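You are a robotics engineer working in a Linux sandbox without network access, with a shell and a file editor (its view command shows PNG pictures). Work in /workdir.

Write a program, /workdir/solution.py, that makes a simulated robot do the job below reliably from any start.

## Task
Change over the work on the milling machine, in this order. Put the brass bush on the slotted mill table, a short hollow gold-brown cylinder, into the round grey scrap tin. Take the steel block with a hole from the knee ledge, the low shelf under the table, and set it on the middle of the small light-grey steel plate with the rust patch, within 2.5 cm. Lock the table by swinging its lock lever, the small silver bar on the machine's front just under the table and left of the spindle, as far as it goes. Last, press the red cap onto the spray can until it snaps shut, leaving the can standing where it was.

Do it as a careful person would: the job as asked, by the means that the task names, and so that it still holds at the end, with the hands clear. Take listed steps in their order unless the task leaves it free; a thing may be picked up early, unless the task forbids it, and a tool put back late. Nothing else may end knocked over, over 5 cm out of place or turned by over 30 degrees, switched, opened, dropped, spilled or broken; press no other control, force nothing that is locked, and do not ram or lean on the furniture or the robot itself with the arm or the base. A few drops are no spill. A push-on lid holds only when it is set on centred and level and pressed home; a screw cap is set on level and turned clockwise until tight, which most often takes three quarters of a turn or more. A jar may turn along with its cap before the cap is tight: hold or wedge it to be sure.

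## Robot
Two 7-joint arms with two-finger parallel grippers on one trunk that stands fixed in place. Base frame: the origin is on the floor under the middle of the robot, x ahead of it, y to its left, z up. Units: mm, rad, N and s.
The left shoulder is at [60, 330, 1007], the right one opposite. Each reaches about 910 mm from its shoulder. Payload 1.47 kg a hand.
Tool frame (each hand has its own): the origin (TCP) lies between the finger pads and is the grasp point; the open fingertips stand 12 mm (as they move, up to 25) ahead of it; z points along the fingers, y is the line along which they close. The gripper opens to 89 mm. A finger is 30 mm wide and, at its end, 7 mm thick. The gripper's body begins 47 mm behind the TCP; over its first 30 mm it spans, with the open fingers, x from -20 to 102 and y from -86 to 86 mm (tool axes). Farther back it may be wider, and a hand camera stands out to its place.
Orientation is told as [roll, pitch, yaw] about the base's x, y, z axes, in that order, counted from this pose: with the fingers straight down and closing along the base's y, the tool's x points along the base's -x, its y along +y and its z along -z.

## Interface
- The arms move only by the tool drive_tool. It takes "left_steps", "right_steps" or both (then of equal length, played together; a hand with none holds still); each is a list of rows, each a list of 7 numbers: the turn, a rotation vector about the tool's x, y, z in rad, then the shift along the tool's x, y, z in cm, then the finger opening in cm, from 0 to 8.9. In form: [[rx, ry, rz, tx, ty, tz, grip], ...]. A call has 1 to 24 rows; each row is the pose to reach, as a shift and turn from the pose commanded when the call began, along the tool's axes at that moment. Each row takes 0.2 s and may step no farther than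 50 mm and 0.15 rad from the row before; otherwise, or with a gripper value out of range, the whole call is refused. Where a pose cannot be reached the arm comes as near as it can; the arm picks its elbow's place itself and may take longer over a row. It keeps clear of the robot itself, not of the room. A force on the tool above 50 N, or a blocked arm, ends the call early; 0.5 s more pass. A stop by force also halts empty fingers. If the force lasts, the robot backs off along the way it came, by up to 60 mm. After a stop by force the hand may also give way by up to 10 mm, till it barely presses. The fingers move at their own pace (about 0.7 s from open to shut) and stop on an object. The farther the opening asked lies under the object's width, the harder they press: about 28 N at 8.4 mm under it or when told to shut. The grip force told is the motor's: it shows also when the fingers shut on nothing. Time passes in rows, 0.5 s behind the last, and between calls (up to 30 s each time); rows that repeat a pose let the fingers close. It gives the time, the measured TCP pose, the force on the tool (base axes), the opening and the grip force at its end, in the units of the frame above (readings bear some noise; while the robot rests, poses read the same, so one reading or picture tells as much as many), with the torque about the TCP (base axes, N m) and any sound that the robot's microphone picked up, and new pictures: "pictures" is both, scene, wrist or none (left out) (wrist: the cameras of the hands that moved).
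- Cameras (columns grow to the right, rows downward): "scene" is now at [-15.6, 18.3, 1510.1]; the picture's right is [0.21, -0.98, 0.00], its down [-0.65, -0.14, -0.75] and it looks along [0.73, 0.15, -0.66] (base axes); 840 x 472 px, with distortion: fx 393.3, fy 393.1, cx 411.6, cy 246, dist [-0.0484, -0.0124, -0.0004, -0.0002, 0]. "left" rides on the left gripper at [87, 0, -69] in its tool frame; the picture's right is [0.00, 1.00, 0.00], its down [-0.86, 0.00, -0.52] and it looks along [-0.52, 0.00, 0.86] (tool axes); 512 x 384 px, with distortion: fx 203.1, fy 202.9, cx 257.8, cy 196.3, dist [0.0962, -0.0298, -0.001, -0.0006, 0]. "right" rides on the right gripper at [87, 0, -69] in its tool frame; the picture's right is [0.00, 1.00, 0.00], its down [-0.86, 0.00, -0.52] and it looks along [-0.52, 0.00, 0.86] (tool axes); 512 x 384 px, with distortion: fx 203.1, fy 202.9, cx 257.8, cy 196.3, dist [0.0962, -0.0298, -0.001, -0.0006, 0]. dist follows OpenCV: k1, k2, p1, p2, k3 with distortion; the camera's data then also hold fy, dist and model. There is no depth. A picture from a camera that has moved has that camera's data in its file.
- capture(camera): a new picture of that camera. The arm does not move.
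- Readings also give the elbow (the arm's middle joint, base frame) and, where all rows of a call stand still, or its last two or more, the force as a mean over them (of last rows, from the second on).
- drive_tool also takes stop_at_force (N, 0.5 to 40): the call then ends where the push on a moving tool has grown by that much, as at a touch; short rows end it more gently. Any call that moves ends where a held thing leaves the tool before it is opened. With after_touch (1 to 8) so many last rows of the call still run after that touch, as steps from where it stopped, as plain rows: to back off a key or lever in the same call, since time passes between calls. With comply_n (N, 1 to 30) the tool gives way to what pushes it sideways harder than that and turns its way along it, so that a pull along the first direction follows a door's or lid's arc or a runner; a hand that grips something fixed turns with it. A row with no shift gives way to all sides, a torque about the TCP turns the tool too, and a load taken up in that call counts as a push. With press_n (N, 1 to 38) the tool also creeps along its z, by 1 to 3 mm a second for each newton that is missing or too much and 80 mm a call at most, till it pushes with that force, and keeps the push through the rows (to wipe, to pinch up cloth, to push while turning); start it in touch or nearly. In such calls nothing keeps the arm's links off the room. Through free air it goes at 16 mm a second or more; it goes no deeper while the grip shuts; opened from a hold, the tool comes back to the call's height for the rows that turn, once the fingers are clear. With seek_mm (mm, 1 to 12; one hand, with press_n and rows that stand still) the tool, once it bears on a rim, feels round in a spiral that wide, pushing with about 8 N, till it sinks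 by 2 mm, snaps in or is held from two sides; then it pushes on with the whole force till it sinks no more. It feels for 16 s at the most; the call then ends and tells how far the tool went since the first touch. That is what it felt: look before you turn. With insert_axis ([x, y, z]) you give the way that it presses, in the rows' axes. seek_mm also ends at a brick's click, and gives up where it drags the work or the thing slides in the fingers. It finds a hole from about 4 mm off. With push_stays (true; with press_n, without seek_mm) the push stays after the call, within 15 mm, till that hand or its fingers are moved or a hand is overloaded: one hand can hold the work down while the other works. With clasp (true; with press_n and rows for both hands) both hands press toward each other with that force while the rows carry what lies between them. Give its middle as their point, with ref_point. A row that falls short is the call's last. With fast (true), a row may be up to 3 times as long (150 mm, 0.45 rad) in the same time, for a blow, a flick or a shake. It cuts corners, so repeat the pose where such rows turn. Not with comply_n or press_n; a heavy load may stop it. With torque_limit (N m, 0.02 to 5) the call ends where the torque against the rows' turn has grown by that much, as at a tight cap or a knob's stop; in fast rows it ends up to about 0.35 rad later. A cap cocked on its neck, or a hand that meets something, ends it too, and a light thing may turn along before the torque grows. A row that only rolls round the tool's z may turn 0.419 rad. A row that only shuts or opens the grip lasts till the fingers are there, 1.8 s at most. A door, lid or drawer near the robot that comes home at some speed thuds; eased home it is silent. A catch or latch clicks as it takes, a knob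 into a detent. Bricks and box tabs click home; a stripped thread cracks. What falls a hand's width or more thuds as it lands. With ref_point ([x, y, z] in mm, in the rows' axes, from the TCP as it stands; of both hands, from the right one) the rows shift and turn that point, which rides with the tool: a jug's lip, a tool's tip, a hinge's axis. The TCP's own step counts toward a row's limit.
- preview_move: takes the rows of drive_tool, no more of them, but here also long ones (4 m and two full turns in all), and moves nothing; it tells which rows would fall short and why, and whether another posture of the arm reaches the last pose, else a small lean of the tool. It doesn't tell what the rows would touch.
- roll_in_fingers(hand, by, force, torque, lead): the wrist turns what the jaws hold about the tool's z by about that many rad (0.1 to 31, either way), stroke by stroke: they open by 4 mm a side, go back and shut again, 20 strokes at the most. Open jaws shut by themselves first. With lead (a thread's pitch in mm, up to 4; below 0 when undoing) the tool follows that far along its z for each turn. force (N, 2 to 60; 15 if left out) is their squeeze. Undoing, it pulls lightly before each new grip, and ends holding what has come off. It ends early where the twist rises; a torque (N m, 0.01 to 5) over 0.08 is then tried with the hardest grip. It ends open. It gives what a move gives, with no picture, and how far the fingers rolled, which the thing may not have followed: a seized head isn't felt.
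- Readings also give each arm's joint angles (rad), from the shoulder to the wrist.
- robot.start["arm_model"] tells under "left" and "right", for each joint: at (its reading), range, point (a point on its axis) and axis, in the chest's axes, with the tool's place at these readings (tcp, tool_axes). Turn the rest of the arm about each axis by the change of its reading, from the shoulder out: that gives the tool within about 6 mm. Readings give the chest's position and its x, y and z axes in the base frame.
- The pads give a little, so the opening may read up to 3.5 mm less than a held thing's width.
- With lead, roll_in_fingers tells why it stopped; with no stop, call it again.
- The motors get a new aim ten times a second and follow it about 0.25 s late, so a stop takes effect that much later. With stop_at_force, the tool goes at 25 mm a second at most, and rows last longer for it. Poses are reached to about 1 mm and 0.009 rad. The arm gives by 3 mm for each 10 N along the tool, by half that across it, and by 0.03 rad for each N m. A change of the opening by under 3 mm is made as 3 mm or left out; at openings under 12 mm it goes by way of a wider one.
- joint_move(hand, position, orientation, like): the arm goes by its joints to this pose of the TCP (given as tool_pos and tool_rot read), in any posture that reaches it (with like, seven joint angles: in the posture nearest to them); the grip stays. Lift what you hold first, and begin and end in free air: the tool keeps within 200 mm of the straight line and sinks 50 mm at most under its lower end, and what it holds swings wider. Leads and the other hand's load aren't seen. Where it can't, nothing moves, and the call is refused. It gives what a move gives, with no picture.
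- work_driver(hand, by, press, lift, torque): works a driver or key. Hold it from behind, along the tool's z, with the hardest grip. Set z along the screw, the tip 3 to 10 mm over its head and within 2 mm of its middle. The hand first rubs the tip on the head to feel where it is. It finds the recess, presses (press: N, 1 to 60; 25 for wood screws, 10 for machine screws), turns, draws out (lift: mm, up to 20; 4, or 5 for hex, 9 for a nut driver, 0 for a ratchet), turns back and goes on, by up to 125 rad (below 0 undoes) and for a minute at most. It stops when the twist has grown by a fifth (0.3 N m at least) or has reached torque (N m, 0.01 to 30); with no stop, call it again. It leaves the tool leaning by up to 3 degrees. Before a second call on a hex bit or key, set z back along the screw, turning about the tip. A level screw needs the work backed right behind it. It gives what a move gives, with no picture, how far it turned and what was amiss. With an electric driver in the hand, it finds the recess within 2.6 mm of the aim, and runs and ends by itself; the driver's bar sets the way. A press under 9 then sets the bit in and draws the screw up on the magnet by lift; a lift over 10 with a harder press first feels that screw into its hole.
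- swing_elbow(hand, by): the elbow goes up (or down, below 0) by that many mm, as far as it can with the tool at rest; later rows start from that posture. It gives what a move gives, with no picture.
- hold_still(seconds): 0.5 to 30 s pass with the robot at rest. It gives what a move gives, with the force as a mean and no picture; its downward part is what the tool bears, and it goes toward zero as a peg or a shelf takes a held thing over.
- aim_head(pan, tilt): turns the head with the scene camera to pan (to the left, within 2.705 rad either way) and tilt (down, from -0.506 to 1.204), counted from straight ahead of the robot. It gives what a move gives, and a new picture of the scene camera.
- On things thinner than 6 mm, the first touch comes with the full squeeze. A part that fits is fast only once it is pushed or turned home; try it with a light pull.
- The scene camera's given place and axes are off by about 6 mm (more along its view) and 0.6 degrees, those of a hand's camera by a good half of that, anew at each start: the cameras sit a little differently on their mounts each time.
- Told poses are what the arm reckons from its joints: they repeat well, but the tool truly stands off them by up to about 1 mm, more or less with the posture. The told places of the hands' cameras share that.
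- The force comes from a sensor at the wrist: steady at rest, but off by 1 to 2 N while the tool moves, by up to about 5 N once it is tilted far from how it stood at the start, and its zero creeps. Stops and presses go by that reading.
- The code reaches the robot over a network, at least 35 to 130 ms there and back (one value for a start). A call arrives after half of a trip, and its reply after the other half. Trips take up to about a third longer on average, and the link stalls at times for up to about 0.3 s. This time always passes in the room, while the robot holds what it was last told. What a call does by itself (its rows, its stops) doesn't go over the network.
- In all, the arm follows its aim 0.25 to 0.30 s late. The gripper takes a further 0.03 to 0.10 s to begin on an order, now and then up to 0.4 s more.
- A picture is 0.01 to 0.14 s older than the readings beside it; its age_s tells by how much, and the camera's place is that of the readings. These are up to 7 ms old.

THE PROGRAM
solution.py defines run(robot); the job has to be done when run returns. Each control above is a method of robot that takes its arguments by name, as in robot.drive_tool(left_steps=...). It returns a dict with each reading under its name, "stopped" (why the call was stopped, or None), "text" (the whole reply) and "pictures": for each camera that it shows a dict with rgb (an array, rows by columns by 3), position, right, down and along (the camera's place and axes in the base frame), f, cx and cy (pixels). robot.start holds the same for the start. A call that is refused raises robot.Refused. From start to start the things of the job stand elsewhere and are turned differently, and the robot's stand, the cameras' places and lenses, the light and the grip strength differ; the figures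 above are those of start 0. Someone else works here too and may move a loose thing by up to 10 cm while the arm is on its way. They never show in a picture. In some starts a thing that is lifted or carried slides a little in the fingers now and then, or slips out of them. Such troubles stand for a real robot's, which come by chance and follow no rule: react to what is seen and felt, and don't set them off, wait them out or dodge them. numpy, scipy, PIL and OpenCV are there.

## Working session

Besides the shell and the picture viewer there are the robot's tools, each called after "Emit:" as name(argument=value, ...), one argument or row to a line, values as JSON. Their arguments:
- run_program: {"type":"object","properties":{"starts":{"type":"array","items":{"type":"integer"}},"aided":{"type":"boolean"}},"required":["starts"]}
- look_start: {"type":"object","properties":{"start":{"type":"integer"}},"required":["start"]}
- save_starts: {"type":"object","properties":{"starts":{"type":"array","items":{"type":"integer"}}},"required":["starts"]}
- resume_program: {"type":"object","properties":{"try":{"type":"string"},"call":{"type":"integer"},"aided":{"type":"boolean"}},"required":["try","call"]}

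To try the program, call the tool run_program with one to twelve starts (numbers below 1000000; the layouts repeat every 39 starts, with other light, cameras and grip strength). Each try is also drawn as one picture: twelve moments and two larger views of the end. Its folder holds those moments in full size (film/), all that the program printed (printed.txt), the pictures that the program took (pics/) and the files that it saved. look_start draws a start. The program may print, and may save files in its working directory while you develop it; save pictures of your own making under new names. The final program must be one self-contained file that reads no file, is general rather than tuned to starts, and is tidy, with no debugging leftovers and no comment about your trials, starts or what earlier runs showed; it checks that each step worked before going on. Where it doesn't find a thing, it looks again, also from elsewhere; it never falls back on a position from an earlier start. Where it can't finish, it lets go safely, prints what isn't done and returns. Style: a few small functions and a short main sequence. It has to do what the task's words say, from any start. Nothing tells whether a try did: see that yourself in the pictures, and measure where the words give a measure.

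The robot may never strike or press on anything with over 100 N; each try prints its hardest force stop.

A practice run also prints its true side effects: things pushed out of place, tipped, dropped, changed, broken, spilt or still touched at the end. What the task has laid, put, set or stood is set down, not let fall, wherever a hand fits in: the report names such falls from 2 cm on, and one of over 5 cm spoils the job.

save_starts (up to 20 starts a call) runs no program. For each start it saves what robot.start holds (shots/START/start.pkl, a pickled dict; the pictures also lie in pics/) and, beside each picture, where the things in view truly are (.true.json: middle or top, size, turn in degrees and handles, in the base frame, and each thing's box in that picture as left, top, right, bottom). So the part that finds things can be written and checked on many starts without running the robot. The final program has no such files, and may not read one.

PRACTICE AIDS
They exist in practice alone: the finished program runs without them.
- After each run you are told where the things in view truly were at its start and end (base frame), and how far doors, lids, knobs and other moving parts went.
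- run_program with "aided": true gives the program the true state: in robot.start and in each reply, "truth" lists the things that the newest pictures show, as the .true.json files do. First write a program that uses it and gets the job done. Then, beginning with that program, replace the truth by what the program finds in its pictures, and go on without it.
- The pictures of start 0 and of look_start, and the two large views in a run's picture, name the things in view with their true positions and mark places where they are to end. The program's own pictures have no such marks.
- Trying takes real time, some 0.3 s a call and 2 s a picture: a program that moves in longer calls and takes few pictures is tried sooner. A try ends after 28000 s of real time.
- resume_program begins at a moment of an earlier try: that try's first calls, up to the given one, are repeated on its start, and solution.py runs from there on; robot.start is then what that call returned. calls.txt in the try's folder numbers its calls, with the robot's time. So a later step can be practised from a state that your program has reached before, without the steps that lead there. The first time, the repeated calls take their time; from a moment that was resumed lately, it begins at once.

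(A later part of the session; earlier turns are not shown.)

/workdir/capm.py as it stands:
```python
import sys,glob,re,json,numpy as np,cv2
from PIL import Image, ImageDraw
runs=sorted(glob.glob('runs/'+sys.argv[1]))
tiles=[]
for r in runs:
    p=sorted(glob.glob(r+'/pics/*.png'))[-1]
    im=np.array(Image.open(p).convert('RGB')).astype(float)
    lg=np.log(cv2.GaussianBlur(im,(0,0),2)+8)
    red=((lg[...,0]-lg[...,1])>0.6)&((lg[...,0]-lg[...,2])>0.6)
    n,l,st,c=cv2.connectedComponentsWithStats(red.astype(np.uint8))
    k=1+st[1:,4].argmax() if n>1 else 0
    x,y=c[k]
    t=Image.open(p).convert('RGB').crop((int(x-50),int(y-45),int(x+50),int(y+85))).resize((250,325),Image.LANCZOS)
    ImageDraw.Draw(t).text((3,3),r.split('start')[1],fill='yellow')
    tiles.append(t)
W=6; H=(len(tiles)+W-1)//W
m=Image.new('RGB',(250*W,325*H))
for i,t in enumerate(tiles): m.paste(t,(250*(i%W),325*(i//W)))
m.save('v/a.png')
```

View /workdir/v/a.png

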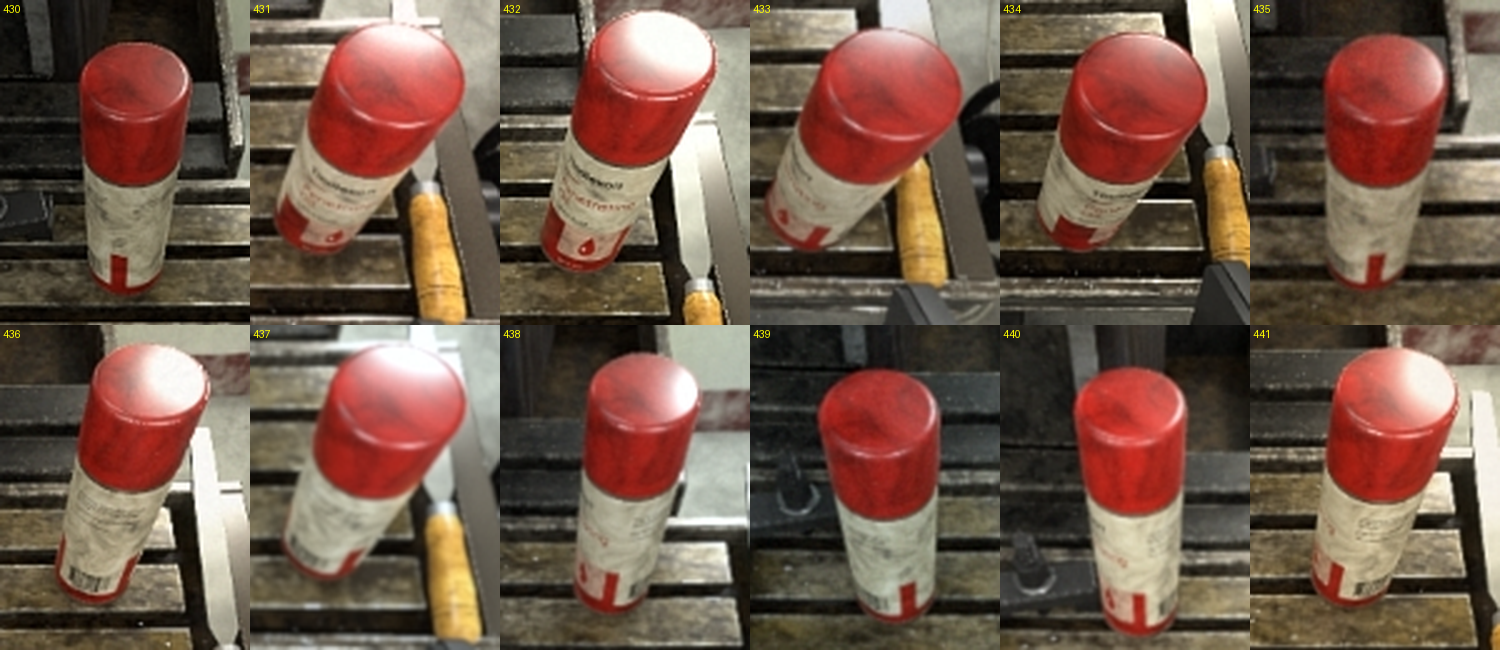

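Emit:
run_program(
  starts=[442,443,444,445,446,447,448,449,450,451,452,453],
)

```text
start 442: the program ran to its end; ended at 256 s after 141 calls; force stops 0; side effects: none; picture: runs/049_start442/film.png
truly, at the start (base frame, mm): blind bush middle [665.0, 242.0, 978.0], turned -90.0 degrees; scrap tin middle [643.0, 384.0, 970.0], turned 29.0 degrees; half-chamfered steel block middle [492.0, 165.0, 746.0], turned -76.0 degrees; steel plate middle [665.0, 242.0, 948.0], turned -90.0 degrees; table lock lever middle [570.0, 165.0, 815.0], turned to 0.0 degrees (shut 0.0, open 70.0); penetrating oil can middle [694.0, -276.0, 1021.0], turned -155.0 degrees; quill lock lever middle [693.0, -98.0, 1332.0], turned to 0.0 degrees (shut 0.0, open 80.0); lid middle [605.0, -130.0, 963.0], turned -90.0 degrees; spindle middle [725.0, 30.0, 1168.0], turned to 0.0 degrees (shut 0.0, open 360.0); quill middle [725.0, 30.0, 1292.0], slid to -0.0 (shut 0.0, open 60.0)
truly, at the end (base frame, mm): blind bush middle [641.0, 382.0, 974.0], turned -75.0 degrees; scrap tin middle [642.0, 383.0, 970.0], turned 30.0 degrees; half-chamfered steel block middle [664.0, 242.0, 974.0], turned -99.0 degrees; steel plate middle [665.0, 242.0, 948.0], turned -90.0 degrees; table lock lever middle [570.0, 172.0, 806.0], turned to 70.0 degrees (shut 0.0, open 70.0); penetrating oil can middle [694.0, -276.0, 1021.0], turned -155.0 degrees; green tray middle [50.0, -920.0, 914.0], turned -89.0 degrees
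truly, parts that move: table lock lever turns from 0 (shut) to 70 (open) degrees: 0 at the start, 0 to 70 on the way, 70 at the end; quill lock lever turns from 0 (shut) to 80 (open) degrees: 0 at the start, 0 to 0 on the way, 0 at the end; spindle turns from 0 (shut) to 360 (open) degrees: 0 at the start, 0 to 0 on the way, 0 at the end; quill slides from 0 (shut) to 60 (open) mm: -0 at the start, -0 to -0 on the way, -0 at the end; left table handwheel turns from 0 (shut) to 360 (open) degrees: 0 at the start, 0 to 0 on the way, 0 at the end; saddle lock lever turns from 0 (shut) to 70 (open) degrees: 0 at the start, 0 to 0 on the way, 0 at the end; mill table slides from -60 (shut) to 60 (open) mm: 0 at the start, 0 to 0 on the way, 0 at the end; right table handwheel turns from 0 (shut) to 360 (open) degrees: 0 at the start, 0 to 0 on the way, 0 at the end
All done.

start 443: the program ran to its end; ended at 269 s after 159 calls; force stops 0; side effects: none; picture: runs/049_start443/film.png
truly, at the start (base frame, mm): blind bush middle [665.0, 233.0, 978.0], turned -90.0 degrees; scrap tin middle [708.0, 398.0, 970.0], turned 101.0 degrees; half-chamfered steel block middle [542.0, 173.0, 747.0], turned 33.0 degrees; steel plate middle [665.0, 233.0, 948.0], turned -90.0 degrees; table lock lever middle [570.0, 165.0, 815.0], turned to 0.0 degrees (shut 0.0, open 70.0); penetrating oil can middle [633.0, -223.0, 1021.0], turned 125.0 degrees; mains switch middle [558.0, -25.0, 1422.0], turned to 90.0 degrees (shut 0.0, open 90.0); speed dial middle [558.0, -25.0, 1475.0], turned to 0.0 degrees (shut -50.0, open 50.0); stop button middle [561.0, -55.0, 1540.0], slid to -0.0 (shut 0.0, open 5.0); quill lock lever middle [693.0, -98.0, 1332.0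], turned to 0.0 degrees (shut 0.0, open 80.0); start button middle [561.0, 5.0, 1540.0], slid to -0.0 (shut 0.0, open 5.0); lid middle [605.0, -130.0, 963.0], turned -90.0 degrees; quill middle [725.0, 30.0, 1292.0], slid to -0.0 (shut 0.0, open 60.0); spindle middle [725.0, 30.0, 1168.0], turned to 0.0 degrees (shut 0.0, open 360.0)
truly, at the end (base frame, mm): blind bush middle [705.0, 401.0, 974.0], turned -74.0 degrees; scrap tin middle [705.0, 400.0, 970.0], turned 100.0 degrees; half-chamfered steel block middle [665.0, 233.0, 974.0], turned 20.0 degrees; steel plate middle [665.0, 233.0, 948.0], turned -90.0 degrees; table lock lever middle [570.0, 172.0, 806.0], turned to 70.0 degrees (shut 0.0, open 70.0); penetrating oil can middle [634.0, -223.0, 1021.0], turned 125.0 degrees; green tray middle [50.0, -920.0, 914.0], turned -89.0 degrees; red tray middle [330.0, -920.0, 914.0], turned -91.0 degrees
truly, parts that move: table lock lever turns from 0 (shut) to 70 (open) degrees: 0 at the start, 0 to 70 on the way, 70 at the end; mains switch turns from 0 (shut) to 90 (open) degrees: 90 at the start, 90 to 90 on the way, 90 at the end; speed dial turns from -50 (shut) to 50 (open) degrees: 0 at the start, 0 to 0 on the way, 0 at the end; stop button slides from 0 (shut) to 5 (open) mm: -0 at the start, -0 to -0 on the way, -0 at the end; quill lock lever turns from 0 (shut) to 80 (open) degrees: 0 at the start, 0 to 0 on the way, 0 at the end; start button slides from 0 (shut) to 5 (open) mm: -0 at the start, -0 to -0 on the way, -0 at the end; quill slides from 0 (shut) to 60 (open) mm: -0 at the start, -0 to -0 on the way, -0 at the end; spindle turns from 0 (shut) to 360 (open) degrees: 0 at the start, 0 to 0 on the way, 0 at the end
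All done.

start 444: the program ran to its end; ended at 268 s after 156 calls; force stops 0; side effects: none; picture: runs/049_start444/film.png
truly, at the start (base frame, mm): blind bush middle [665.0, 230.0, 978.0], turned -90.0 degrees; scrap tin middle [682.0, 366.0, 970.0], turned -140.0 degrees; half-chamfered steel block middle [524.0, 175.0, 746.0], turned -75.0 degrees; steel plate middle [665.0, 230.0, 948.0], turned -90.0 degrees; table lock lever middle [570.0, 165.0, 815.0], turned to 0.0 degrees (shut 0.0, open 70.0); penetrating oil can middle [643.0, -238.0, 1021.0], turned 80.0 degrees; mains switch middle [558.0, -25.0, 1422.0], turned to 90.0 degrees (shut 0.0, open 90.0); speed dial middle [558.0, -25.0, 1475.0], turned to 0.0 degrees (shut -50.0, open 50.0); lid middle [605.0, -130.0, 963.0], turned -90.0 degrees; quill lock lever middle [693.0, -98.0, 1332.0], turned to 0.0 degrees (shut 0.0, open 80.0); spindle middle [725.0, 30.0, 1168.0], turned to 0.0 degrees (shut 0.0, open 360.0); quill middle [725.0, 30.0, 1292.0], slid to -0.0 (shut 0.0, open 60.0)
truly, at the end (base frame, mm): blind bush middle [677.0, 362.0, 974.0], turned -76.0 degrees; scrap tin middle [680.0, 363.0, 970.0], turned -139.0 degrees; half-chamfered steel block middle [665.0, 229.0, 974.0], turned -48.0 degrees; steel plate middle [665.0, 230.0, 948.0], turned -90.0 degrees; table lock lever middle [570.0, 172.0, 806.0], turned to 70.0 degrees (shut 0.0, open 70.0); penetrating oil can middle [643.0, -238.0, 1021.0], turned 81.0 degrees; raw steel block middle [373.0, -840.0, 922.0], turned -89.0 degrees; raw steel block middle [285.0, -920.0, 922.0], turned -95.0 degrees; green tray middle [50.0, -920.0, 914.0], turned -89.0 degrees; red tray middle [330.0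, -920.0, 914.0], turned -91.0 degrees; raw steel block middle [373.0, -920.0, 922.0], turned -86.0 degrees; raw steel block middle [285.0, -1000.0, 922.0], turned -92.0 degrees; raw steel block middle [373.0, -1000.0, 922.0], turned -83.0 degrees
truly, parts that move: table lock lever turns from 0 (shut) to 70 (open) degrees: 0 at the start, 0 to 70 on the way, 70 at the end; mains switch turns from 0 (shut) to 90 (open) degrees: 90 at the start, 90 to 90 on the way, 90 at the end; speed dial turns from -50 (shut) to 50 (open) degrees: 0 at the start, 0 to 0 on the way, 0 at the end; quill lock lever turns from 0 (shut) to 80 (open) degrees: 0 at the start, 0 to 0 on the way, 0 at the end; spindle turns from 0 (shut) to 360 (open) degrees: 0 at the start, 0 to 0 on the way, 0 at the end; quill slides from 0 (shut) to 60 (open) mm: -0 at the start, -0 to -0 on the way, -0 at the end; saddle lock lever turns from 0 (shut) to 70 (open) degrees: 0 at the start, 0 to 0 on the way, 0 at the end; mill table slides from -60 (shut) to 60 (open) mm: 0 at the start, 0 to 0 on the way, 0 at the end
All done.

start 445: the program ran to its end; ended at 273 s after 156 calls; force stops 0; side effects: none; picture: runs/049_start445/film.png
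truly, at the start (base frame, mm): blind bush middle [665.0, 227.0, 978.0], turned -90.0 degrees; scrap tin middle [713.0, 375.0, 970.0], turned 97.0 degrees; half-chamfered steel block middle [520.0, 172.0, 746.0], turned 81.0 degrees; steel plate middle [665.0, 227.0, 948.0], turned -90.0 degrees; table lock lever middle [570.0, 165.0, 815.0], turned to 0.0 degrees (shut 0.0, open 70.0); penetrating oil can middle [621.0, -224.0, 1021.0], turned 177.0 degrees; mains switch middle [558.0, -25.0, 1422.0], turned to 90.0 degrees (shut 0.0, open 90.0); speed dial middle [558.0, -25.0, 1475.0], turned to 0.0 degrees (shut -50.0, open 50.0); quill lock lever middle [693.0, -98.0, 1332.0], turned to 0.0 degrees (shut 0.0, open 80.0); lid middle [605.0, -130.0, 963.0], turned -90.0 degrees; quill middle [725.0, 30.0, 1292.0], slid to -0.0 (shut 0.0, open 60.0)
truly, at the end (base frame, mm): blind bush middle [715.0, 378.0, 974.0], turned -40.0 degrees; scrap tin middle [714.0, 377.0, 970.0], turned 98.0 degrees; half-chamfered steel block middle [670.0, 225.0, 974.0], turned 80.0 degrees; steel plate middle [665.0, 227.0, 948.0], turned -90.0 degrees; table lock lever middle [570.0, 172.0, 806.0], turned to 70.0 degrees (shut 0.0, open 70.0); penetrating oil can middle [620.0, -224.0, 1021.0], turned 176.0 degrees; green tray middle [50.0, -920.0, 914.0], turned -89.0 degrees
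truly, parts that move: table lock lever turns from 0 (shut) to 70 (open) degrees: 0 at the start, 0 to 70 on the way, 70 at the end; mains switch turns from 0 (shut) to 90 (open) degrees: 90 at the start, 90 to 90 on the way, 90 at the end; speed dial turns from -50 (shut) to 50 (open) degrees: 0 at the start, 0 to 0 on the way, 0 at the end; quill lock lever turns from 0 (shut) to 80 (open) degrees: 0 at the start, 0 to 0 on the way, 0 at the end; quill slides from 0 (shut) to 60 (open) mm: -0 at the start, -0 to -0 on the way, -0 at the end; spindle turns from 0 (shut) to 360 (open) degrees: 0 at the start, 0 to 0 on the way, 0 at the end; feed lever turns from 0 (shut) to 66 (open) degrees: -0 at the start, -0 to -0 on the way, -0 at the end; saddle lock lever turns from 0 (shut) to 70 (open) degrees: 0 at the start, 0 to 0 on the way, 0 at the end
All done.

start 446: the program ran to its end; ended at 268 s after 156 calls; force stops 0; side effects: none; picture: runs/049_start446/film.png
truly, at the start (base frame, mm): blind bush middle [615.0, 287.0, 978.0], turned -90.0 degrees; scrap tin middle [637.0, 401.0, 970.0], turned 179.0 degrees; half-chamfered steel block middle [442.0, 215.0, 746.0], turned -76.0 degrees; steel plate middle [615.0, 287.0, 948.0], turned -90.0 degrees; table lock lever middle [520.0, 215.0, 815.0], turned to 0.0 degrees (shut 0.0, open 70.0); penetrating oil can middle [633.0, -194.0, 1021.0], turned -162.0 degrees; mains switch middle [508.0, 25.0, 1422.0], turned to 90.0 degrees (shut 0.0, open 90.0); quill lock lever middle [643.0, -48.0, 1332.0], turned to 0.0 degrees (shut 0.0, open 80.0); lid middle [555.0, -80.0, 963.0], turned -90.0 degrees; spindle middle [675.0, 80.0, 1168.0], turned to 0.0 degrees (shut 0.0, open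 360.0); quill middle [675.0, 80.0, 1292.0], slid to -0.0 (shut 0.0, open 60.0); flat file middle [681.0, -326.0, 947.0], turned -94.0 degrees; saddle lock lever middle [513.0, -122.0, 805.0], turned to 0.0 degrees (shut 0.0, open 70.0); mill table middle [649.0, 104.0, 911.0], slid to 0.0 (shut -60.0, open 60.0)
truly, at the end (base frame, mm): blind bush middle [637.0, 399.0, 974.0], turned -79.0 degrees; scrap tin middle [636.0, 400.0, 970.0], turned 179.0 degrees; half-chamfered steel block middle [617.0, 288.0, 974.0], turned -42.0 degrees; steel plate middle [615.0, 287.0, 948.0], turned -90.0 degrees; table lock lever middle [520.0, 222.0, 806.0], turned to 70.0 degrees (shut 0.0, open 70.0); penetrating oil can middle [633.0, -194.0, 1021.0], turned -162.0 degrees; raw steel block middle [235.0, -790.0, 922.0], turned -98.0 degrees; red tray middle [280.0, -870.0, 914.0], turned -91.0 degrees; green tray middle [0.0, -870.0, 914.0], turned -89.0 degrees; plug gauge middle [-176.0, -799.0, 908.0], turned -75.0 degrees
truly, parts that move: table lock lever turns from 0 (shut) to 70 (open) degrees: 0 at the start, 0 to 70 on the way, 70 at the end; mains switch turns from 0 (shut) to 90 (open) degrees: 90 at the start, 90 to 90 on the way, 90 at the end; quill lock lever turns from 0 (shut) to 80 (open) degrees: 0 at the start, 0 to 0 on the way, 0 at the end; spindle turns from 0 (shut) to 360 (open) degrees: 0 at the start, 0 to 0 on the way, 0 at the end; quill slides from 0 (shut) to 60 (open) mm: -0 at the start, -0 to -0 on the way, -0 at the end; saddle lock lever turns from 0 (shut) to 70 (open) degrees: 0 at the start, 0 to 0 on the way, 0 at the end; mill table slides from -60 (shut) to 60 (open) mm: 0 at the start, 0 to 0 on the way, 0 at the end; left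 table handwheel turns from 0 (shut) to 360 (open) degrees: 0 at the start, 0 to 0 on the way, 0 at the end
All done.

start 447: the program ran to its end; ended at 290 s after 167 calls; force stops 0; side effects: none; picture: runs/049_start447/film.png
truly, at the start (base frame, mm): blind bush middle [615.0, 274.0, 978.0], turned -90.0 degrees; scrap tin middle [660.0, 433.0, 970.0], turned 174.0 degrees; half-chamfered steel block middle [455.0, 225.0, 746.0], turned -115.0 degrees; steel plate middle [615.0, 274.0, 948.0], turned -90.0 degrees; table lock lever middle [520.0, 215.0, 815.0], turned to 0.0 degrees (shut 0.0, open 70.0); penetrating oil can middle [536.0, -174.0, 1021.0], turned -162.0 degrees; lid middle [555.0, -80.0, 963.0], turned -90.0 degrees; quill middle [675.0, 80.0, 1292.0], slid to -0.0 (shut 0.0, open 60.0); spindle middle [675.0, 80.0, 1168.0], turned to 0.0 degrees (shut 0.0, open 360.0)
truly, at the end (base frame, mm): blind bush middle [656.0, 435.0, 974.0], turned -74.0 degrees; scrap tin middle [657.0, 434.0, 970.0], turned 174.0 degrees; half-chamfered steel block middle [615.0, 273.0, 974.0], turned -132.0 degrees; steel plate middle [615.0, 274.0, 948.0], turned -90.0 degrees; table lock lever middle [520.0, 222.0, 806.0], turned to 70.0 degrees (shut 0.0, open 70.0); penetrating oil can middle [534.0, -173.0, 1021.0], turned -162.0 degrees; raw steel block middle [235.0, -790.0, 922.0], turned -98.0 degrees; red tray middle [280.0, -870.0, 914.0], turned -91.0 degrees; green tray middle [0.0, -870.0, 914.0], turned -89.0 degrees; plug gauge middle [-176.0, -799.0, 908.0], turned -75.0 degrees
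truly, parts that move: table lock lever turns from 0 (shut) to 70 (open) degrees: 0 at the start, 0 to 70 on the way, 70 at the end; quill slides from 0 (shut) to 60 (open) mm: -0 at the start, -0 to -0 on the way, -0 at the end; spindle turns from 0 (shut) to 360 (open) degrees: 0 at the start, 0 to 0 on the way, 0 at the end; saddle lock lever turns from 0 (shut) to 70 (open) degrees: 0 at the start, 0 to 0 on the way, 0 at the end; mill table slides from -60 (shut) to 60 (open) mm: 0 at the start, 0 to 0 on the way, 0 at the end; right table handwheel turns from 0 (shut) to 360 (open) degrees: 0 at the start, 0 to 0 on the way, 0 at the end; left table handwheel turns from 0 (shut) to 360 (open) degrees: 0 at the start, 0 to 0 on the way, 0 at the end; saddle slides from -20 (shut) to 40 (open) mm: 0 at the start, 0 to 0 on the way, 0 at the end
All done.

start 448: the program ran to its end; ended at 276 s after 156 calls; force stops 0; side effects: none; picture: runs/049_start448/film.png
truly, at the start (base frame, mm): blind bush middle [615.0, 305.0, 978.0], turned -90.0 degrees; scrap tin middle [595.0, 453.0, 970.0], turned -90.0 degrees; half-chamfered steel block middle [486.0, 224.0, 747.0], turned -123.0 degrees; steel plate middle [615.0, 305.0, 948.0], turned -90.0 degrees; table lock lever middle [520.0, 215.0, 815.0], turned to 0.0 degrees (shut 0.0, open 70.0); penetrating oil can middle [637.0, -260.0, 1021.0], turned 0.0 degrees; quill lock lever middle [643.0, -48.0, 1332.0], turned to 0.0 degrees (shut 0.0, open 80.0); lid middle [555.0, -80.0, 963.0], turned -90.0 degrees; spindle middle [675.0, 80.0, 1168.0], turned to 0.0 degrees (shut 0.0, open 360.0); quill middle [675.0, 80.0, 1292.0], slid to -0.0 (shut 0.0, open 60.0); flat file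 middle [681.0, -326.0, 947.0], turned -94.0 degrees; saddle lock lever middle [513.0, -122.0, 805.0], turned to 0.0 degrees (shut 0.0, open 70.0)
truly, at the end (base frame, mm): blind bush middle [593.0, 457.0, 974.0], turned -75.0 degrees; scrap tin middle [593.0, 455.0, 970.0], turned -90.0 degrees; half-chamfered steel block middle [614.0, 305.0, 974.0], turned -131.0 degrees; steel plate middle [615.0, 305.0, 948.0], turned -90.0 degrees; table lock lever middle [520.0, 222.0, 806.0], turned to 70.0 degrees (shut 0.0, open 70.0); penetrating oil can middle [636.0, -259.0, 1021.0], turned -1.0 degrees; raw steel block middle [235.0, -790.0, 922.0], turned -98.0 degrees; red tray middle [280.0, -870.0, 914.0], turned -91.0 degrees; green tray middle [0.0, -870.0, 914.0], turned -89.0 degrees
truly, parts that move: table lock lever turns from 0 (shut) to 70 (open) degrees: 0 at the start, 0 to 70 on the way, 70 at the end; quill lock lever turns from 0 (shut) to 80 (open) degrees: 0 at the start, 0 to 0 on the way, 0 at the end; spindle turns from 0 (shut) to 360 (open) degrees: 0 at the start, 0 to 0 on the way, 0 at the end; quill slides from 0 (shut) to 60 (open) mm: -0 at the start, -0 to -0 on the way, -0 at the end; saddle lock lever turns from 0 (shut) to 70 (open) degrees: 0 at the start, 0 to 0 on the way, 0 at the end; mill table slides from -60 (shut) to 60 (open) mm: 0 at the start, 0 to 0 on the way, 0 at the end; right table handwheel turns from 0 (shut) to 360 (open) degrees: 0 at the start, 0 to 0 on the way, 0 at the end; left table handwheel turns from 0 (shut) to 360 (open) degrees: 0 at the start, 0 to 0 on the way, 0 at the end
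All done.

start 449: the program ran to its end; ended at 342 s after 211 calls; force stops 0; side effects: none; picture: runs/049_start449/film.png
truly, at the start (base frame, mm): blind bush middle [643.0, -298.0, 978.0], turned -135.0 degrees; scrap tin middle [825.0, -264.0, 970.0], turned -48.0 degrees; half-chamfered steel block middle [465.0, -231.0, 746.0], turned -121.0 degrees; steel plate middle [643.0, -298.0, 948.0], turned -135.0 degrees; table lock lever middle [520.0, -286.0, 815.0], turned to 0.0 degrees (shut 0.0, open 70.0); penetrating oil can middle [298.0, -620.0, 1021.0], turned -94.0 degrees; quill lock lever middle [421.0, -560.0, 1332.0], turned to 0.0 degrees (shut 0.0, open 80.0); quill middle [534.0, -491.0, 1292.0], slid to -0.0 (shut 0.0, open 60.0); spindle middle [534.0, -491.0, 1168.0], turned to 0.0 degrees (shut 0.0, open 360.0); lid middle [336.0, -520.0, 963.0], turned -135.0 degrees
truly, at the end (base frame, mm): blind bush middle [825.0, -265.0, 974.0], turned -132.0 degrees; scrap tin middle [822.0, -265.0, 970.0], turned -49.0 degrees; half-chamfered steel block middle [641.0, -298.0, 974.0], turned -87.0 degrees; steel plate middle [643.0, -298.0, 948.0], turned -135.0 degrees; table lock lever middle [525.0, -282.0, 806.0], turned to 70.0 degrees (shut 0.0, open 70.0); penetrating oil can middle [298.0, -620.0, 1021.0], turned -94.0 degrees; flat file middle [252.0, -783.0, 947.0], turned -139.0 degrees; raw steel block middle [-330.0, -858.0, 922.0], turned -134.0 degrees; raw steel block middle [-392.0, -796.0, 922.0], turned -143.0 degrees; lid middle [298.0, -620.0, 1093.0], turned -101.0 degrees; right table handwheel middle [137.0, -823.0, 858.0], turned to 0.0 degrees (shut 0.0, open 360.0); raw steel block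 middle [-387.0, -914.0, 922.0], turned -131.0 degrees
truly, parts that move: table lock lever turns from 0 (shut) to 70 (open) degrees: 0 at the start, 0 to 70 on the way, 70 at the end; quill lock lever turns from 0 (shut) to 80 (open) degrees: 0 at the start, 0 to 0 on the way, 0 at the end; quill slides from 0 (shut) to 60 (open) mm: -0 at the start, -0 to -0 on the way, -0 at the end; spindle turns from 0 (shut) to 360 (open) degrees: 0 at the start, 0 to 0 on the way, 0 at the end; mill table slides from -60 (shut) to 60 (open) mm: 0 at the start, 0 to 0 on the way, 0 at the end; saddle lock lever turns from 0 (shut) to 70 (open) degrees: 0 at the start, 0 to 0 on the way, 0 at the end; orange air gun trigger turns from 0 (shut) to 14 (open) degrees: -0 at the start, -0 to -0 on the way, -0 at the end; saddle slides from -20 (shut) to 40 (open) mm: 0 at the start, 0 to 0 on the way, 0 at the end
lock_table: the left hand did not get through (out of reach)
All done.

start 450: the program ran to its end; ended at 247 s after 149 calls; force stops 0; side effects: none; picture: runs/049_start450/film.png
truly, at the start (base frame, mm): blind bush middle [665.0, 252.0, 978.0], turned -90.0 degrees; scrap tin middle [645.0, 400.0, 970.0], turned -90.0 degrees; half-chamfered steel block middle [492.0, 165.0, 746.0], turned -76.0 degrees; steel plate middle [665.0, 252.0, 948.0], turned -90.0 degrees; table lock lever middle [570.0, 165.0, 815.0], turned to 0.0 degrees (shut 0.0, open 70.0); penetrating oil can middle [755.0, -186.0, 1021.0], turned -116.0 degrees; mains switch middle [558.0, -25.0, 1422.0], turned to 90.0 degrees (shut 0.0, open 90.0); speed dial middle [558.0, -25.0, 1475.0], turned to 0.0 degrees (shut -50.0, open 50.0); quill lock lever middle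 [693.0, -98.0, 1332.0], turned to 0.0 degrees (shut 0.0, open 80.0); quill middle [725.0, 30.0, 1292.0], slid to -0.0 (shut 0.0, open 60.0); lid middle [605.0, -130.0, 963.0], turned -90.0 degrees; spindle middle [725.0, 30.0, 1168.0], turned to 0.0 degrees (shut 0.0, open 360.0)
truly, at the end (base frame, mm): blind bush middle [646.0, 400.0, 974.0], turned -76.0 degrees; scrap tin middle [645.0, 400.0, 970.0], turned -90.0 degrees; half-chamfered steel block middle [665.0, 252.0, 974.0], turned -97.0 degrees; steel plate middle [665.0, 252.0, 948.0], turned -90.0 degrees; table lock lever middle [570.0, 172.0, 806.0], turned to 70.0 degrees (shut 0.0, open 70.0); penetrating oil can middle [755.0, -186.0, 1021.0], turned -116.0 degrees; green tray middle [50.0, -920.0, 914.0], turned -89.0 degrees
truly, parts that move: table lock lever turns from 0 (shut) to 70 (open) degrees: 0 at the start, 0 to 70 on the way, 70 at the end; mains switch turns from 0 (shut) to 90 (open) degrees: 90 at the start, 90 to 90 on the way, 90 at the end; speed dial turns from -50 (shut) to 50 (open) degrees: 0 at the start, 0 to 0 on the way, 0 at the end; quill lock lever turns from 0 (shut) to 80 (open) degrees: 0 at the start, 0 to 0 on the way, 0 at the end; quill slides from 0 (shut) to 60 (open) mm: -0 at the start, -0 to -0 on the way, -0 at the end; spindle turns from 0 (shut) to 360 (open) degrees: 0 at the start, 0 to 0 on the way, 0 at the end; saddle lock lever turns from 0 (shut) to 70 (open) degrees: 0 at the start, 0 to 0 on the way, 0 at the end; mill table slides from -60 (shut) to 60 (open) mm: 0 at the start, 0 to 0 on the way, 0 at the end
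All done.

start 451: the program ran to its end; ended at 275 s after 155 calls; force stops 0; side effects: none; picture: runs/049_start451/film.png
truly, at the start (base frame, mm): blind bush middle [565.0, 238.0, 978.0], turned -90.0 degrees; scrap tin middle [609.0, 368.0, 970.0], turned -171.0 degrees; half-chamfered steel block middle [441.0, 173.0, 747.0], turned 152.0 degrees; steel plate middle [565.0, 238.0, 948.0], turned -90.0 degrees; table lock lever middle [470.0, 165.0, 815.0], turned to 0.0 degrees (shut 0.0, open 70.0); penetrating oil can middle [691.0, -286.0, 1021.0], turned 93.0 degrees; quill lock lever middle [593.0, -98.0, 1332.0], turned to 0.0 degrees (shut 0.0, open 80.0); lid middle [505.0, -130.0, 963.0], turned -90.0 degrees; spindle middle [625.0, 30.0, 1168.0], turned to 0.0 degrees (shut 0.0, open 360.0); quill middle [625.0, 30.0, 1292.0], slid to -0.0 (shut 0.0, open 60.0); mill table middle [599.0, 54.0, 911.0], slid to 0.0 (shut -60.0, open 60.0); flat file middle [631.0, -376.0, 947.0], turned -94.0 degrees; saddle lock lever middle [463.0, -172.0, 805.0], turned to 0.0 degrees (shut 0.0, open 70.0)
truly, at the end (base frame, mm): blind bush middle [611.0, 372.0, 974.0], turned -74.0 degrees; scrap tin middle [609.0, 370.0, 970.0], turned -170.0 degrees; half-chamfered steel block middle [564.0, 237.0, 974.0], turned 108.0 degrees; steel plate middle [565.0, 238.0, 948.0], turned -90.0 degrees; table lock lever middle [470.0, 172.0, 806.0], turned to 70.0 degrees (shut 0.0, open 70.0); penetrating oil can middle [690.0, -287.0, 1021.0], turned 93.0 degrees; red tray middle [230.0, -920.0, 914.0], turned -91.0 degrees; green tray middle [-50.0, -920.0, 914.0], turned -89.0 degrees
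truly, parts that move: table lock lever turns from 0 (shut) to 70 (open) degrees: 0 at the start, 0 to 70 on the way, 70 at the end; quill lock lever turns from 0 (shut) to 80 (open) degrees: 0 at the start, 0 to 0 on the way, 0 at the end; spindle turns from 0 (shut) to 360 (open) degrees: 0 at the start, 0 to 0 on the way, 0 at the end; quill slides from 0 (shut) to 60 (open) mm: -0 at the start, -0 to -0 on the way, -0 at the end; mill table slides from -60 (shut) to 60 (open) mm: 0 at the start, 0 to 0 on the way, 0 at the end; saddle lock lever turns from 0 (shut) to 70 (open) degrees: 0 at the start, 0 to 0 on the way, 0 at the end; left table handwheel turns from 0 (shut) to 360 (open) degrees: 0 at the start, 0 to 0 on the way, 0 at the end; right table handwheel turns from 0 (shut) to 360 (open) degrees: 0 at the start, 0 to 0 on the way, 0 at the end
All done.

start 452: the program ran to its end; ended at 268 s after 152 calls; force stops 0; side effects: none; picture: runs/049_start452/film.png
truly, at the start (base frame, mm): blind bush middle [765.0, 227.0, 978.0], turned -90.0 degrees; scrap tin middle [745.0, 376.0, 970.0], turned -90.0 degrees; half-chamfered steel block middle [579.0, 167.0, 746.0], turned -174.0 degrees; steel plate middle [765.0, 227.0, 948.0], turned -90.0 degrees; table lock lever middle [670.0, 165.0, 815.0], turned to 0.0 degrees (shut 0.0, open 70.0); penetrating oil can middle [725.0, -228.0, 1021.0], turned -68.0 degrees; mains switch middle [658.0, -25.0, 1422.0], turned to 90.0 degrees (shut 0.0, open 90.0); speed dial middle [658.0, -25.0, 1475.0], turned to 0.0 degrees (shut -50.0, open 50.0); lid middle [705.0, -130.0, 963.0], turned -90.0 degrees; quill lock lever middle [793.0, -98.0, 1332.0], turned to 0.0 degrees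 (shut 0.0, open 80.0)
truly, at the end (base frame, mm): blind bush middle [744.0, 373.0, 974.0], turned -78.0 degrees; scrap tin middle [744.0, 374.0, 970.0], turned -90.0 degrees; half-chamfered steel block middle [764.0, 227.0, 974.0], turned 171.0 degrees; steel plate middle [765.0, 227.0, 948.0], turned -90.0 degrees; table lock lever middle [670.0, 172.0, 806.0], turned to 70.0 degrees (shut 0.0, open 70.0); penetrating oil can middle [725.0, -228.0, 1021.0], turned -68.0 degrees; green tray middle [150.0, -920.0, 914.0], turned -89.0 degrees; raw steel block middle [385.0, -840.0, 922.0], turned -98.0 degrees; plug gauge middle [-26.0, -849.0, 908.0], turned -75.0 degrees; raw steel block middle [385.0, -920.0, 922.0], turned -95.0 degrees; raw steel block middle [473.0, -840.0, 922.0], turned -89.0 degrees; red tray middle [430.0, -920.0, 914.0], turned -91.0 degrees; raw steel block middle [473.0, -920.0, 922.0], turned -86.0 degrees
truly, parts that move: table lock lever turns from 0 (shut) to 70 (open) degrees: 0 at the start, 0 to 70 on the way, 70 at the end; mains switch turns from 0 (shut) to 90 (open) degrees: 90 at the start, 90 to 90 on the way, 90 at the end; speed dial turns from -50 (shut) to 50 (open) degrees: 0 at the start, 0 to 0 on the way, 0 at the end; quill lock lever turns from 0 (shut) to 80 (open) degrees: 0 at the start, 0 to 0 on the way, 0 at the end; spindle turns from 0 (shut) to 360 (open) degrees: 0 at the start, 0 to 0 on the way, 0 at the end; quill slides from 0 (shut) to 60 (open) mm: -0 at the start, -0 to -0 on the way, -0 at the end; saddle lock lever turns from 0 (shut) to 70 (open) degrees: 0 at the start, 0 to 0 on the way, 0 at the end; mill table slides from -60 (shut) to 60 (open) mm: 0 at the start, 0 to 0 on the way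, 0 at the end
All done.

start 453: the program ran to its end; ended at 243 s after 140 calls; force stops 0; side effects: none; picture: runs/049_start453/film.png
truly, at the start (base frame, mm): blind bush middle [601.0, 256.0, 978.0], turned -90.0 degrees; scrap tin middle [621.0, 387.0, 970.0], turned -99.0 degrees; half-chamfered steel block middle [492.0, 215.0, 746.0], turned -76.0 degrees; steel plate middle [601.0, 256.0, 948.0], turned -90.0 degrees; table lock lever middle [570.0, 215.0, 815.0], turned to 0.0 degrees (shut 0.0, open 70.0); penetrating oil can middle [708.0, -178.0, 1021.0], turned 28.0 degrees; lid middle [605.0, -80.0, 963.0], turned -90.0 degrees; quill lock lever middle [693.0, -48.0, 1332.0], turned to 0.0 degrees (shut 0.0, open 80.0); spindle middle [725.0, 80.0, 1168.0], turned to 0.0 degrees (shut 0.0, open 360.0); quill middle [725.0, 80.0, 1292.0], slid to -0.0 (shut 0.0, open 60.0); flat file middle [731.0, -326.0, 947.0], turned -94.0 degrees; saddle lock lever middle [563.0, -122.0, 805.0], turned to 0.0 degrees (shut 0.0, open 70.0)
truly, at the end (base frame, mm): blind bush middle [616.0, 385.0, 974.0], turned -76.0 degrees; scrap tin middle [617.0, 385.0, 970.0], turned -99.0 degrees; half-chamfered steel block middle [599.0, 255.0, 974.0], turned -98.0 degrees; steel plate middle [601.0, 256.0, 948.0], turned -90.0 degrees; table lock lever middle [570.0, 222.0, 806.0], turned to 70.0 degrees (shut 0.0, open 70.0); penetrating oil can middle [707.0, -178.0, 1021.0], turned 28.0 degrees; raw steel block middle [373.0, -790.0, 922.0], turned -89.0 degrees; green tray middle [50.0, -870.0, 914.0], turned -89.0 degrees; red tray middle [330.0, -870.0, 914.0], turned -91.0 degrees; plug gauge middle [-126.0, -799.0, 908.0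], turned -75.0 degrees; raw steel block middle [373.0, -950.0, 922.0], turned -83.0 degrees
truly, parts that move: table lock lever turns from 0 (shut) to 70 (open) degrees: 0 at the start, 0 to 70 on the way, 70 at the end; quill lock lever turns from 0 (shut) to 80 (open) degrees: 0 at the start, 0 to 0 on the way, 0 at the end; spindle turns from 0 (shut) to 360 (open) degrees: 0 at the start, 0 to 0 on the way, 0 at the end; quill slides from 0 (shut) to 60 (open) mm: -0 at the start, -0 to -0 on the way, -0 at the end; saddle lock lever turns from 0 (shut) to 70 (open) degrees: 0 at the start, 0 to 0 on the way, 0 at the end; mill table slides from -60 (shut) to 60 (open) mm: 0 at the start, 0 to 0 on the way, 0 at the end; right table handwheel turns from 0 (shut) to 360 (open) degrees: 0 at the start, 0 to 0 on the way, 0 at the end; left table handwheel turns from 0 (shut) to 360 (open) degrees: 0 at the start, 0 to 0 on the way, 0 at the end
All done.
```

```bash
cd /workdir && export OMP_NUM_THREADS=1 && python capm.py '049_*'; ls runs/049_start449; sed -n 85,160p runs/049_start449/calls.txt | cut -c1-200
```

```text
calls.txt
film
film.png
pics
printed.txt
solution.py
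85 173.0 s drive_tool
86 174.6 s drive_tool
87 175.5 s drive_tool
88 176.3 s drive_tool
89 177.2 s drive_tool
90 178.0 s drive_tool
91 178.8 s drive_tool
92 180.7 s drive_tool
93 181.7 s drive_tool
94 182.5 s drive_tool
95 183.3 s drive_tool
96 184.2 s drive_tool
97 185.0 s drive_tool
98 185.8 s drive_tool
99 186.7 s drive_tool
100 187.5 s drive_tool
101 188.3 s drive_tool
102 189.2 s drive_tool
103 190.0 s drive_tool
104 190.8 s drive_tool
105 191.7 s drive_tool
106 192.5 s drive_tool
107 193.4 s drive_tool
108 194.2 s drive_tool
109 195.0 s drive_tool
110 195.9 s drive_tool
111 196.7 s drive_tool
112 197.5 s drive_tool
113 198.4 s drive_tool
114 199.2 s drive_tool
115 200.0 s drive_tool
116 200.9 s drive_tool
117 201.7 s drive_tool
118 202.6 s drive_tool
119 203.6 s drive_tool
120 204.8 s drive_tool
121 206.7 s drive_tool
122 207.9 s drive_tool
123 210.9 s drive_tool
124 212.1 s joint_move
125 213.5 s drive_tool
126 216.6 s drive_tool
127 217.6 s drive_tool
128 217.7 s capture
129 221.7 s drive_tool
130 222.8 s drive_tool
131 223.6 s drive_tool
132 224.4 s drive_tool
133 225.3 s drive_tool
134 226.1 s drive_tool
135 226.9 s drive_tool
136 228.0 s drive_tool
137 228.8 s drive_tool
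138 229.6 s drive_tool
139 230.5 s drive_tool
140 231.3 s drive_tool
141 232.2 s drive_tool
142 233.0 s drive_tool
143 233.8 s drive_tool
144 234.7 s drive_tool
145 235.5 s drive_tool
146 236.3 s drive_tool
147 237.2 s drive_tool
148 238.0 s drive_tool
149 238.8 s drive_tool
150 239.7 s drive_tool
151 240.5 s drive_tool
152 241.3 s drive_tool
153 242.2 s drive_tool
154 243.0 s drive_tool
155 243.8 s drive_tool
156 244.7 s drive_tool
157 245.5 s drive_tool
158 246.3 s drive_tool
159 247.2 s drive_tool
160 248.5 s drive_tool
```

View /workdir/v/a.png

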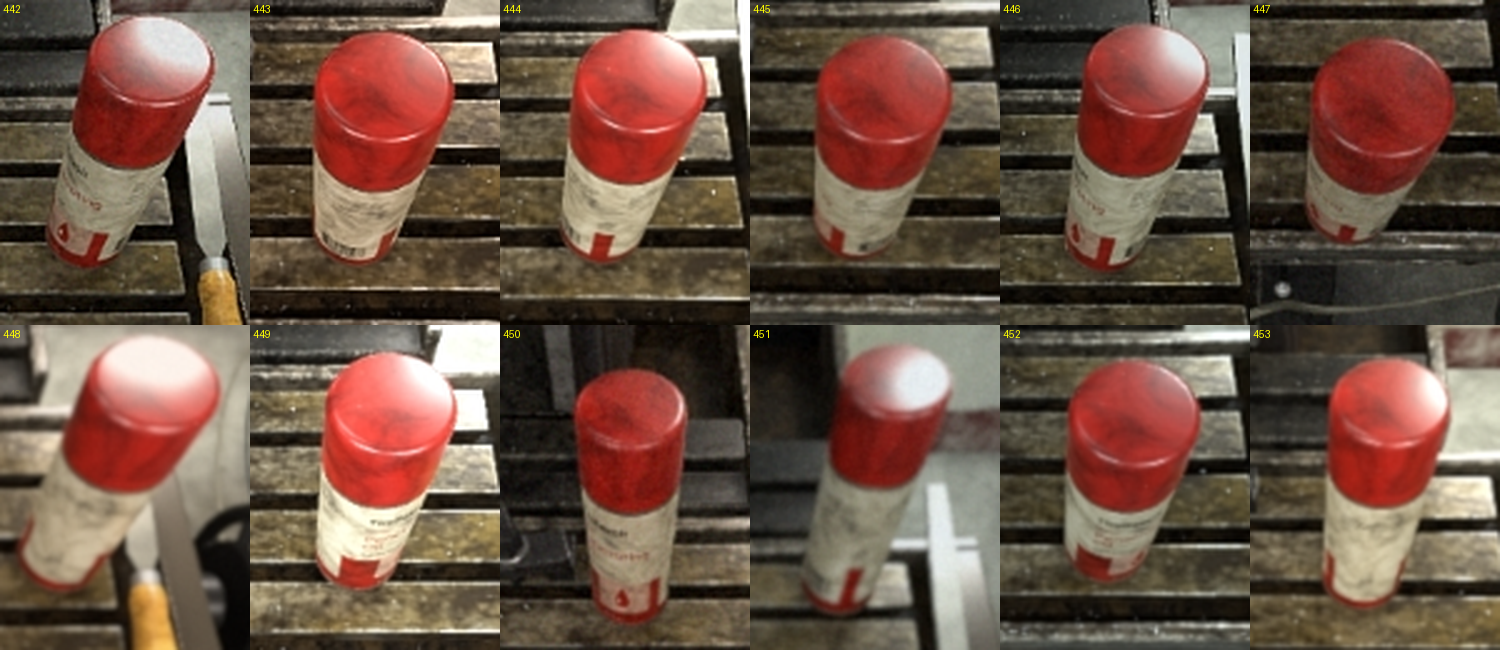

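View /workdir/runs/049_start449/film.png

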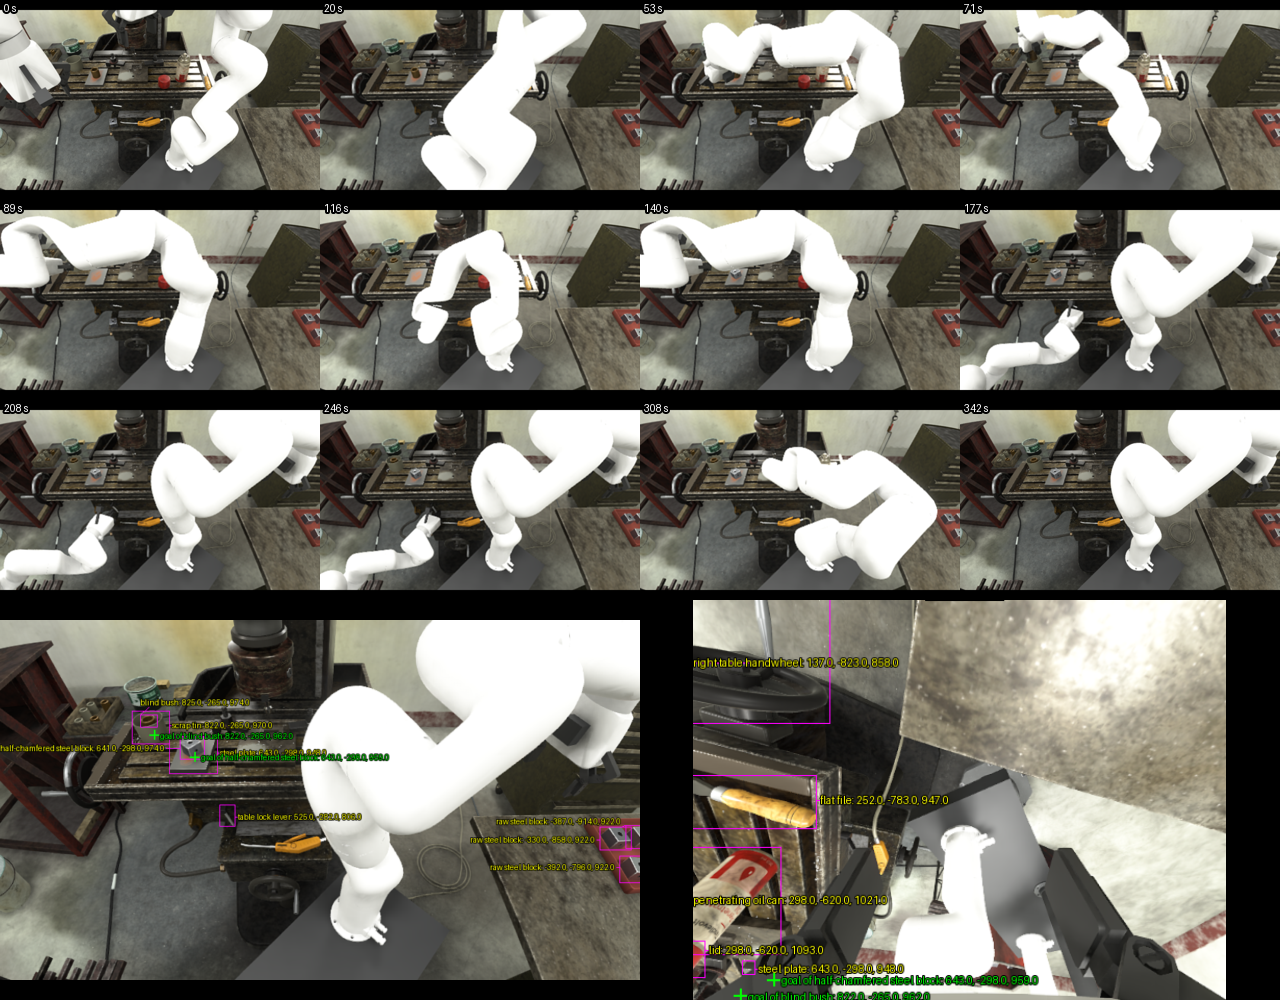

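```bash
cd /workdir && cat > solution.py <<'E'
def run(robot):
    print(robot.start["text"])
E
```

```text
(no output)
```

Emit:
resume_program(
  try="049_start449",
  call=121,
)

```text
start 449: the program ran to its end; ended at 207 s after 0 calls; force stops 0; side effects: none; picture: runs/050_start449/film.png
truly, at the start (base frame, mm): blind bush middle [643.0, -298.0, 978.0], turned -135.0 degrees; scrap tin middle [825.0, -264.0, 970.0], turned -48.0 degrees; half-chamfered steel block middle [465.0, -231.0, 746.0], turned -121.0 degrees; steel plate middle [643.0, -298.0, 948.0], turned -135.0 degrees; table lock lever middle [520.0, -286.0, 815.0], turned to 0.0 degrees (shut 0.0, open 70.0); penetrating oil can middle [298.0, -620.0, 1021.0], turned -94.0 degrees; quill lock lever middle [421.0, -560.0, 1332.0], turned to 0.0 degrees (shut 0.0, open 80.0); quill middle [534.0, -491.0, 1292.0], slid to -0.0 (shut 0.0, open 60.0); spindle middle [534.0, -491.0, 1168.0], turned to 0.0 degrees (shut 0.0, open 360.0); lid middle [336.0, -520.0, 963.0], turned -135.0 degrees
truly, at the end (base frame, mm): blind bush middle [825.0, -265.0, 974.0], turned -132.0 degrees; scrap tin middle [822.0, -265.0, 970.0], turned -49.0 degrees; half-chamfered steel block middle [641.0, -298.0, 974.0], turned -87.0 degrees; steel plate middle [643.0, -298.0, 948.0], turned -135.0 degrees; table lock lever middle [523.0, -283.0, 807.0], turned to 58.3 degrees (shut 0.0, open 70.0); penetrating oil can middle [298.0, -620.0, 1021.0], turned -94.0 degrees; orange air gun trigger middle [341.0, -389.0, 738.0], turned to -0.0 degrees (shut 0.0, open 14.0); air blow gun middle [354.0, -356.0, 739.0], turned -139.0 degrees; cross feed handwheel middle [306.0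, -268.0, 645.0], turned to 0.0 degrees (shut 0.0, open 360.0); mill table middle [533.0, -456.0, 911.0], slid to 0.0 (shut -60.0, open 60.0); saddle middle [524.0, -488.0, 806.0], slid to 0.0 (shut -20.0, open 40.0); saddle lock lever middle [277.0, -520.0, 805.0], turned to 0.0 degrees (shut 0.0, open 70.0); lid middle [336.0, -520.0, 963.0], turned -135.0 degrees; flat file middle [252.0, -783.0, 947.0], turned -139.0 degrees; raw steel block middle [-330.0, -858.0, 922.0], turned -134.0 degrees; raw steel block middle [-392.0, -796.0, 922.0], turned -143.0 degrees
truly, parts that move: table lock lever turns from 0 (shut) to 70 (open) degrees: 0 at the start, 0 to 70 on the way, 58.3 at the end; quill lock lever turns from 0 (shut) to 80 (open) degrees: 0 at the start, 0 to 0 on the way, 0 at the end; quill slides from 0 (shut) to 60 (open) mm: -0 at the start, -0 to -0 on the way, -0 at the end; spindle turns from 0 (shut) to 360 (open) degrees: 0 at the start, 0 to 0 on the way, 0 at the end; mill table slides from -60 (shut) to 60 (open) mm: 0 at the start, 0 to 0 on the way, 0 at the end; saddle lock lever turns from 0 (shut) to 70 (open) degrees: 0 at the start, 0 to 0 on the way, 0 at the end; orange air gun trigger turns from 0 (shut) to 14 (open) degrees: -0 at the start, -0 to -0 on the way, -0 at the end; saddle slides from -20 (shut) to 40 (open) mm: 0 at the start, 0 to 0 on the way, 0 at the end
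clock: 206.7
left_tool_pos: [417.6, -260.4, 845.3]
left_tool_rot: [-0.035, 1.328, 1.995]
left_ft_force: [-1.1, 0.4, -0.2]
left_moment: [-0.1, 0.01, 0.11]
left_gripper_width: 0.0
left_finger_force: 22.5
left_joint angles: [0.243, 1.306, 1.012, 1.969, -0.068, -0.972, -1.002]
left_elbow: [331.1, 217.1, 1057.1]
right_tool_pos: [-98.4, -643.6, 1133.7]
right_tool_rot: [-0.003, -0.059, 1.103]
right_ft_force: [0.6, -0.4, 0.0]
right_moment: [0.06, 0.09, 0.01]
right_gripper_width: 88.8
right_finger_force: 0.1
right_joint angles: [-1.995, -0.349, -0.037, 1.899, -0.009, 1.649, 0.01]
right_elbow: [78.9, -282.9, 1300.0]
left joints allow a turn about the tool's z of: [4.887, -5.061]
chest position: [0.0, -0.1, 1007.0]
chest axes: [[1.0, 0.0, 0.0], [0.0, 1.0, 0.0], [0.0, 0.0, 1.0]]
head pan, tilt: [-0.806, 0.864]
```

```bash
cd /workdir && cp final_v4.py solution.py && cmp solution.py runs/049_start449/solution.py && echo restored
```

```text
restored
```

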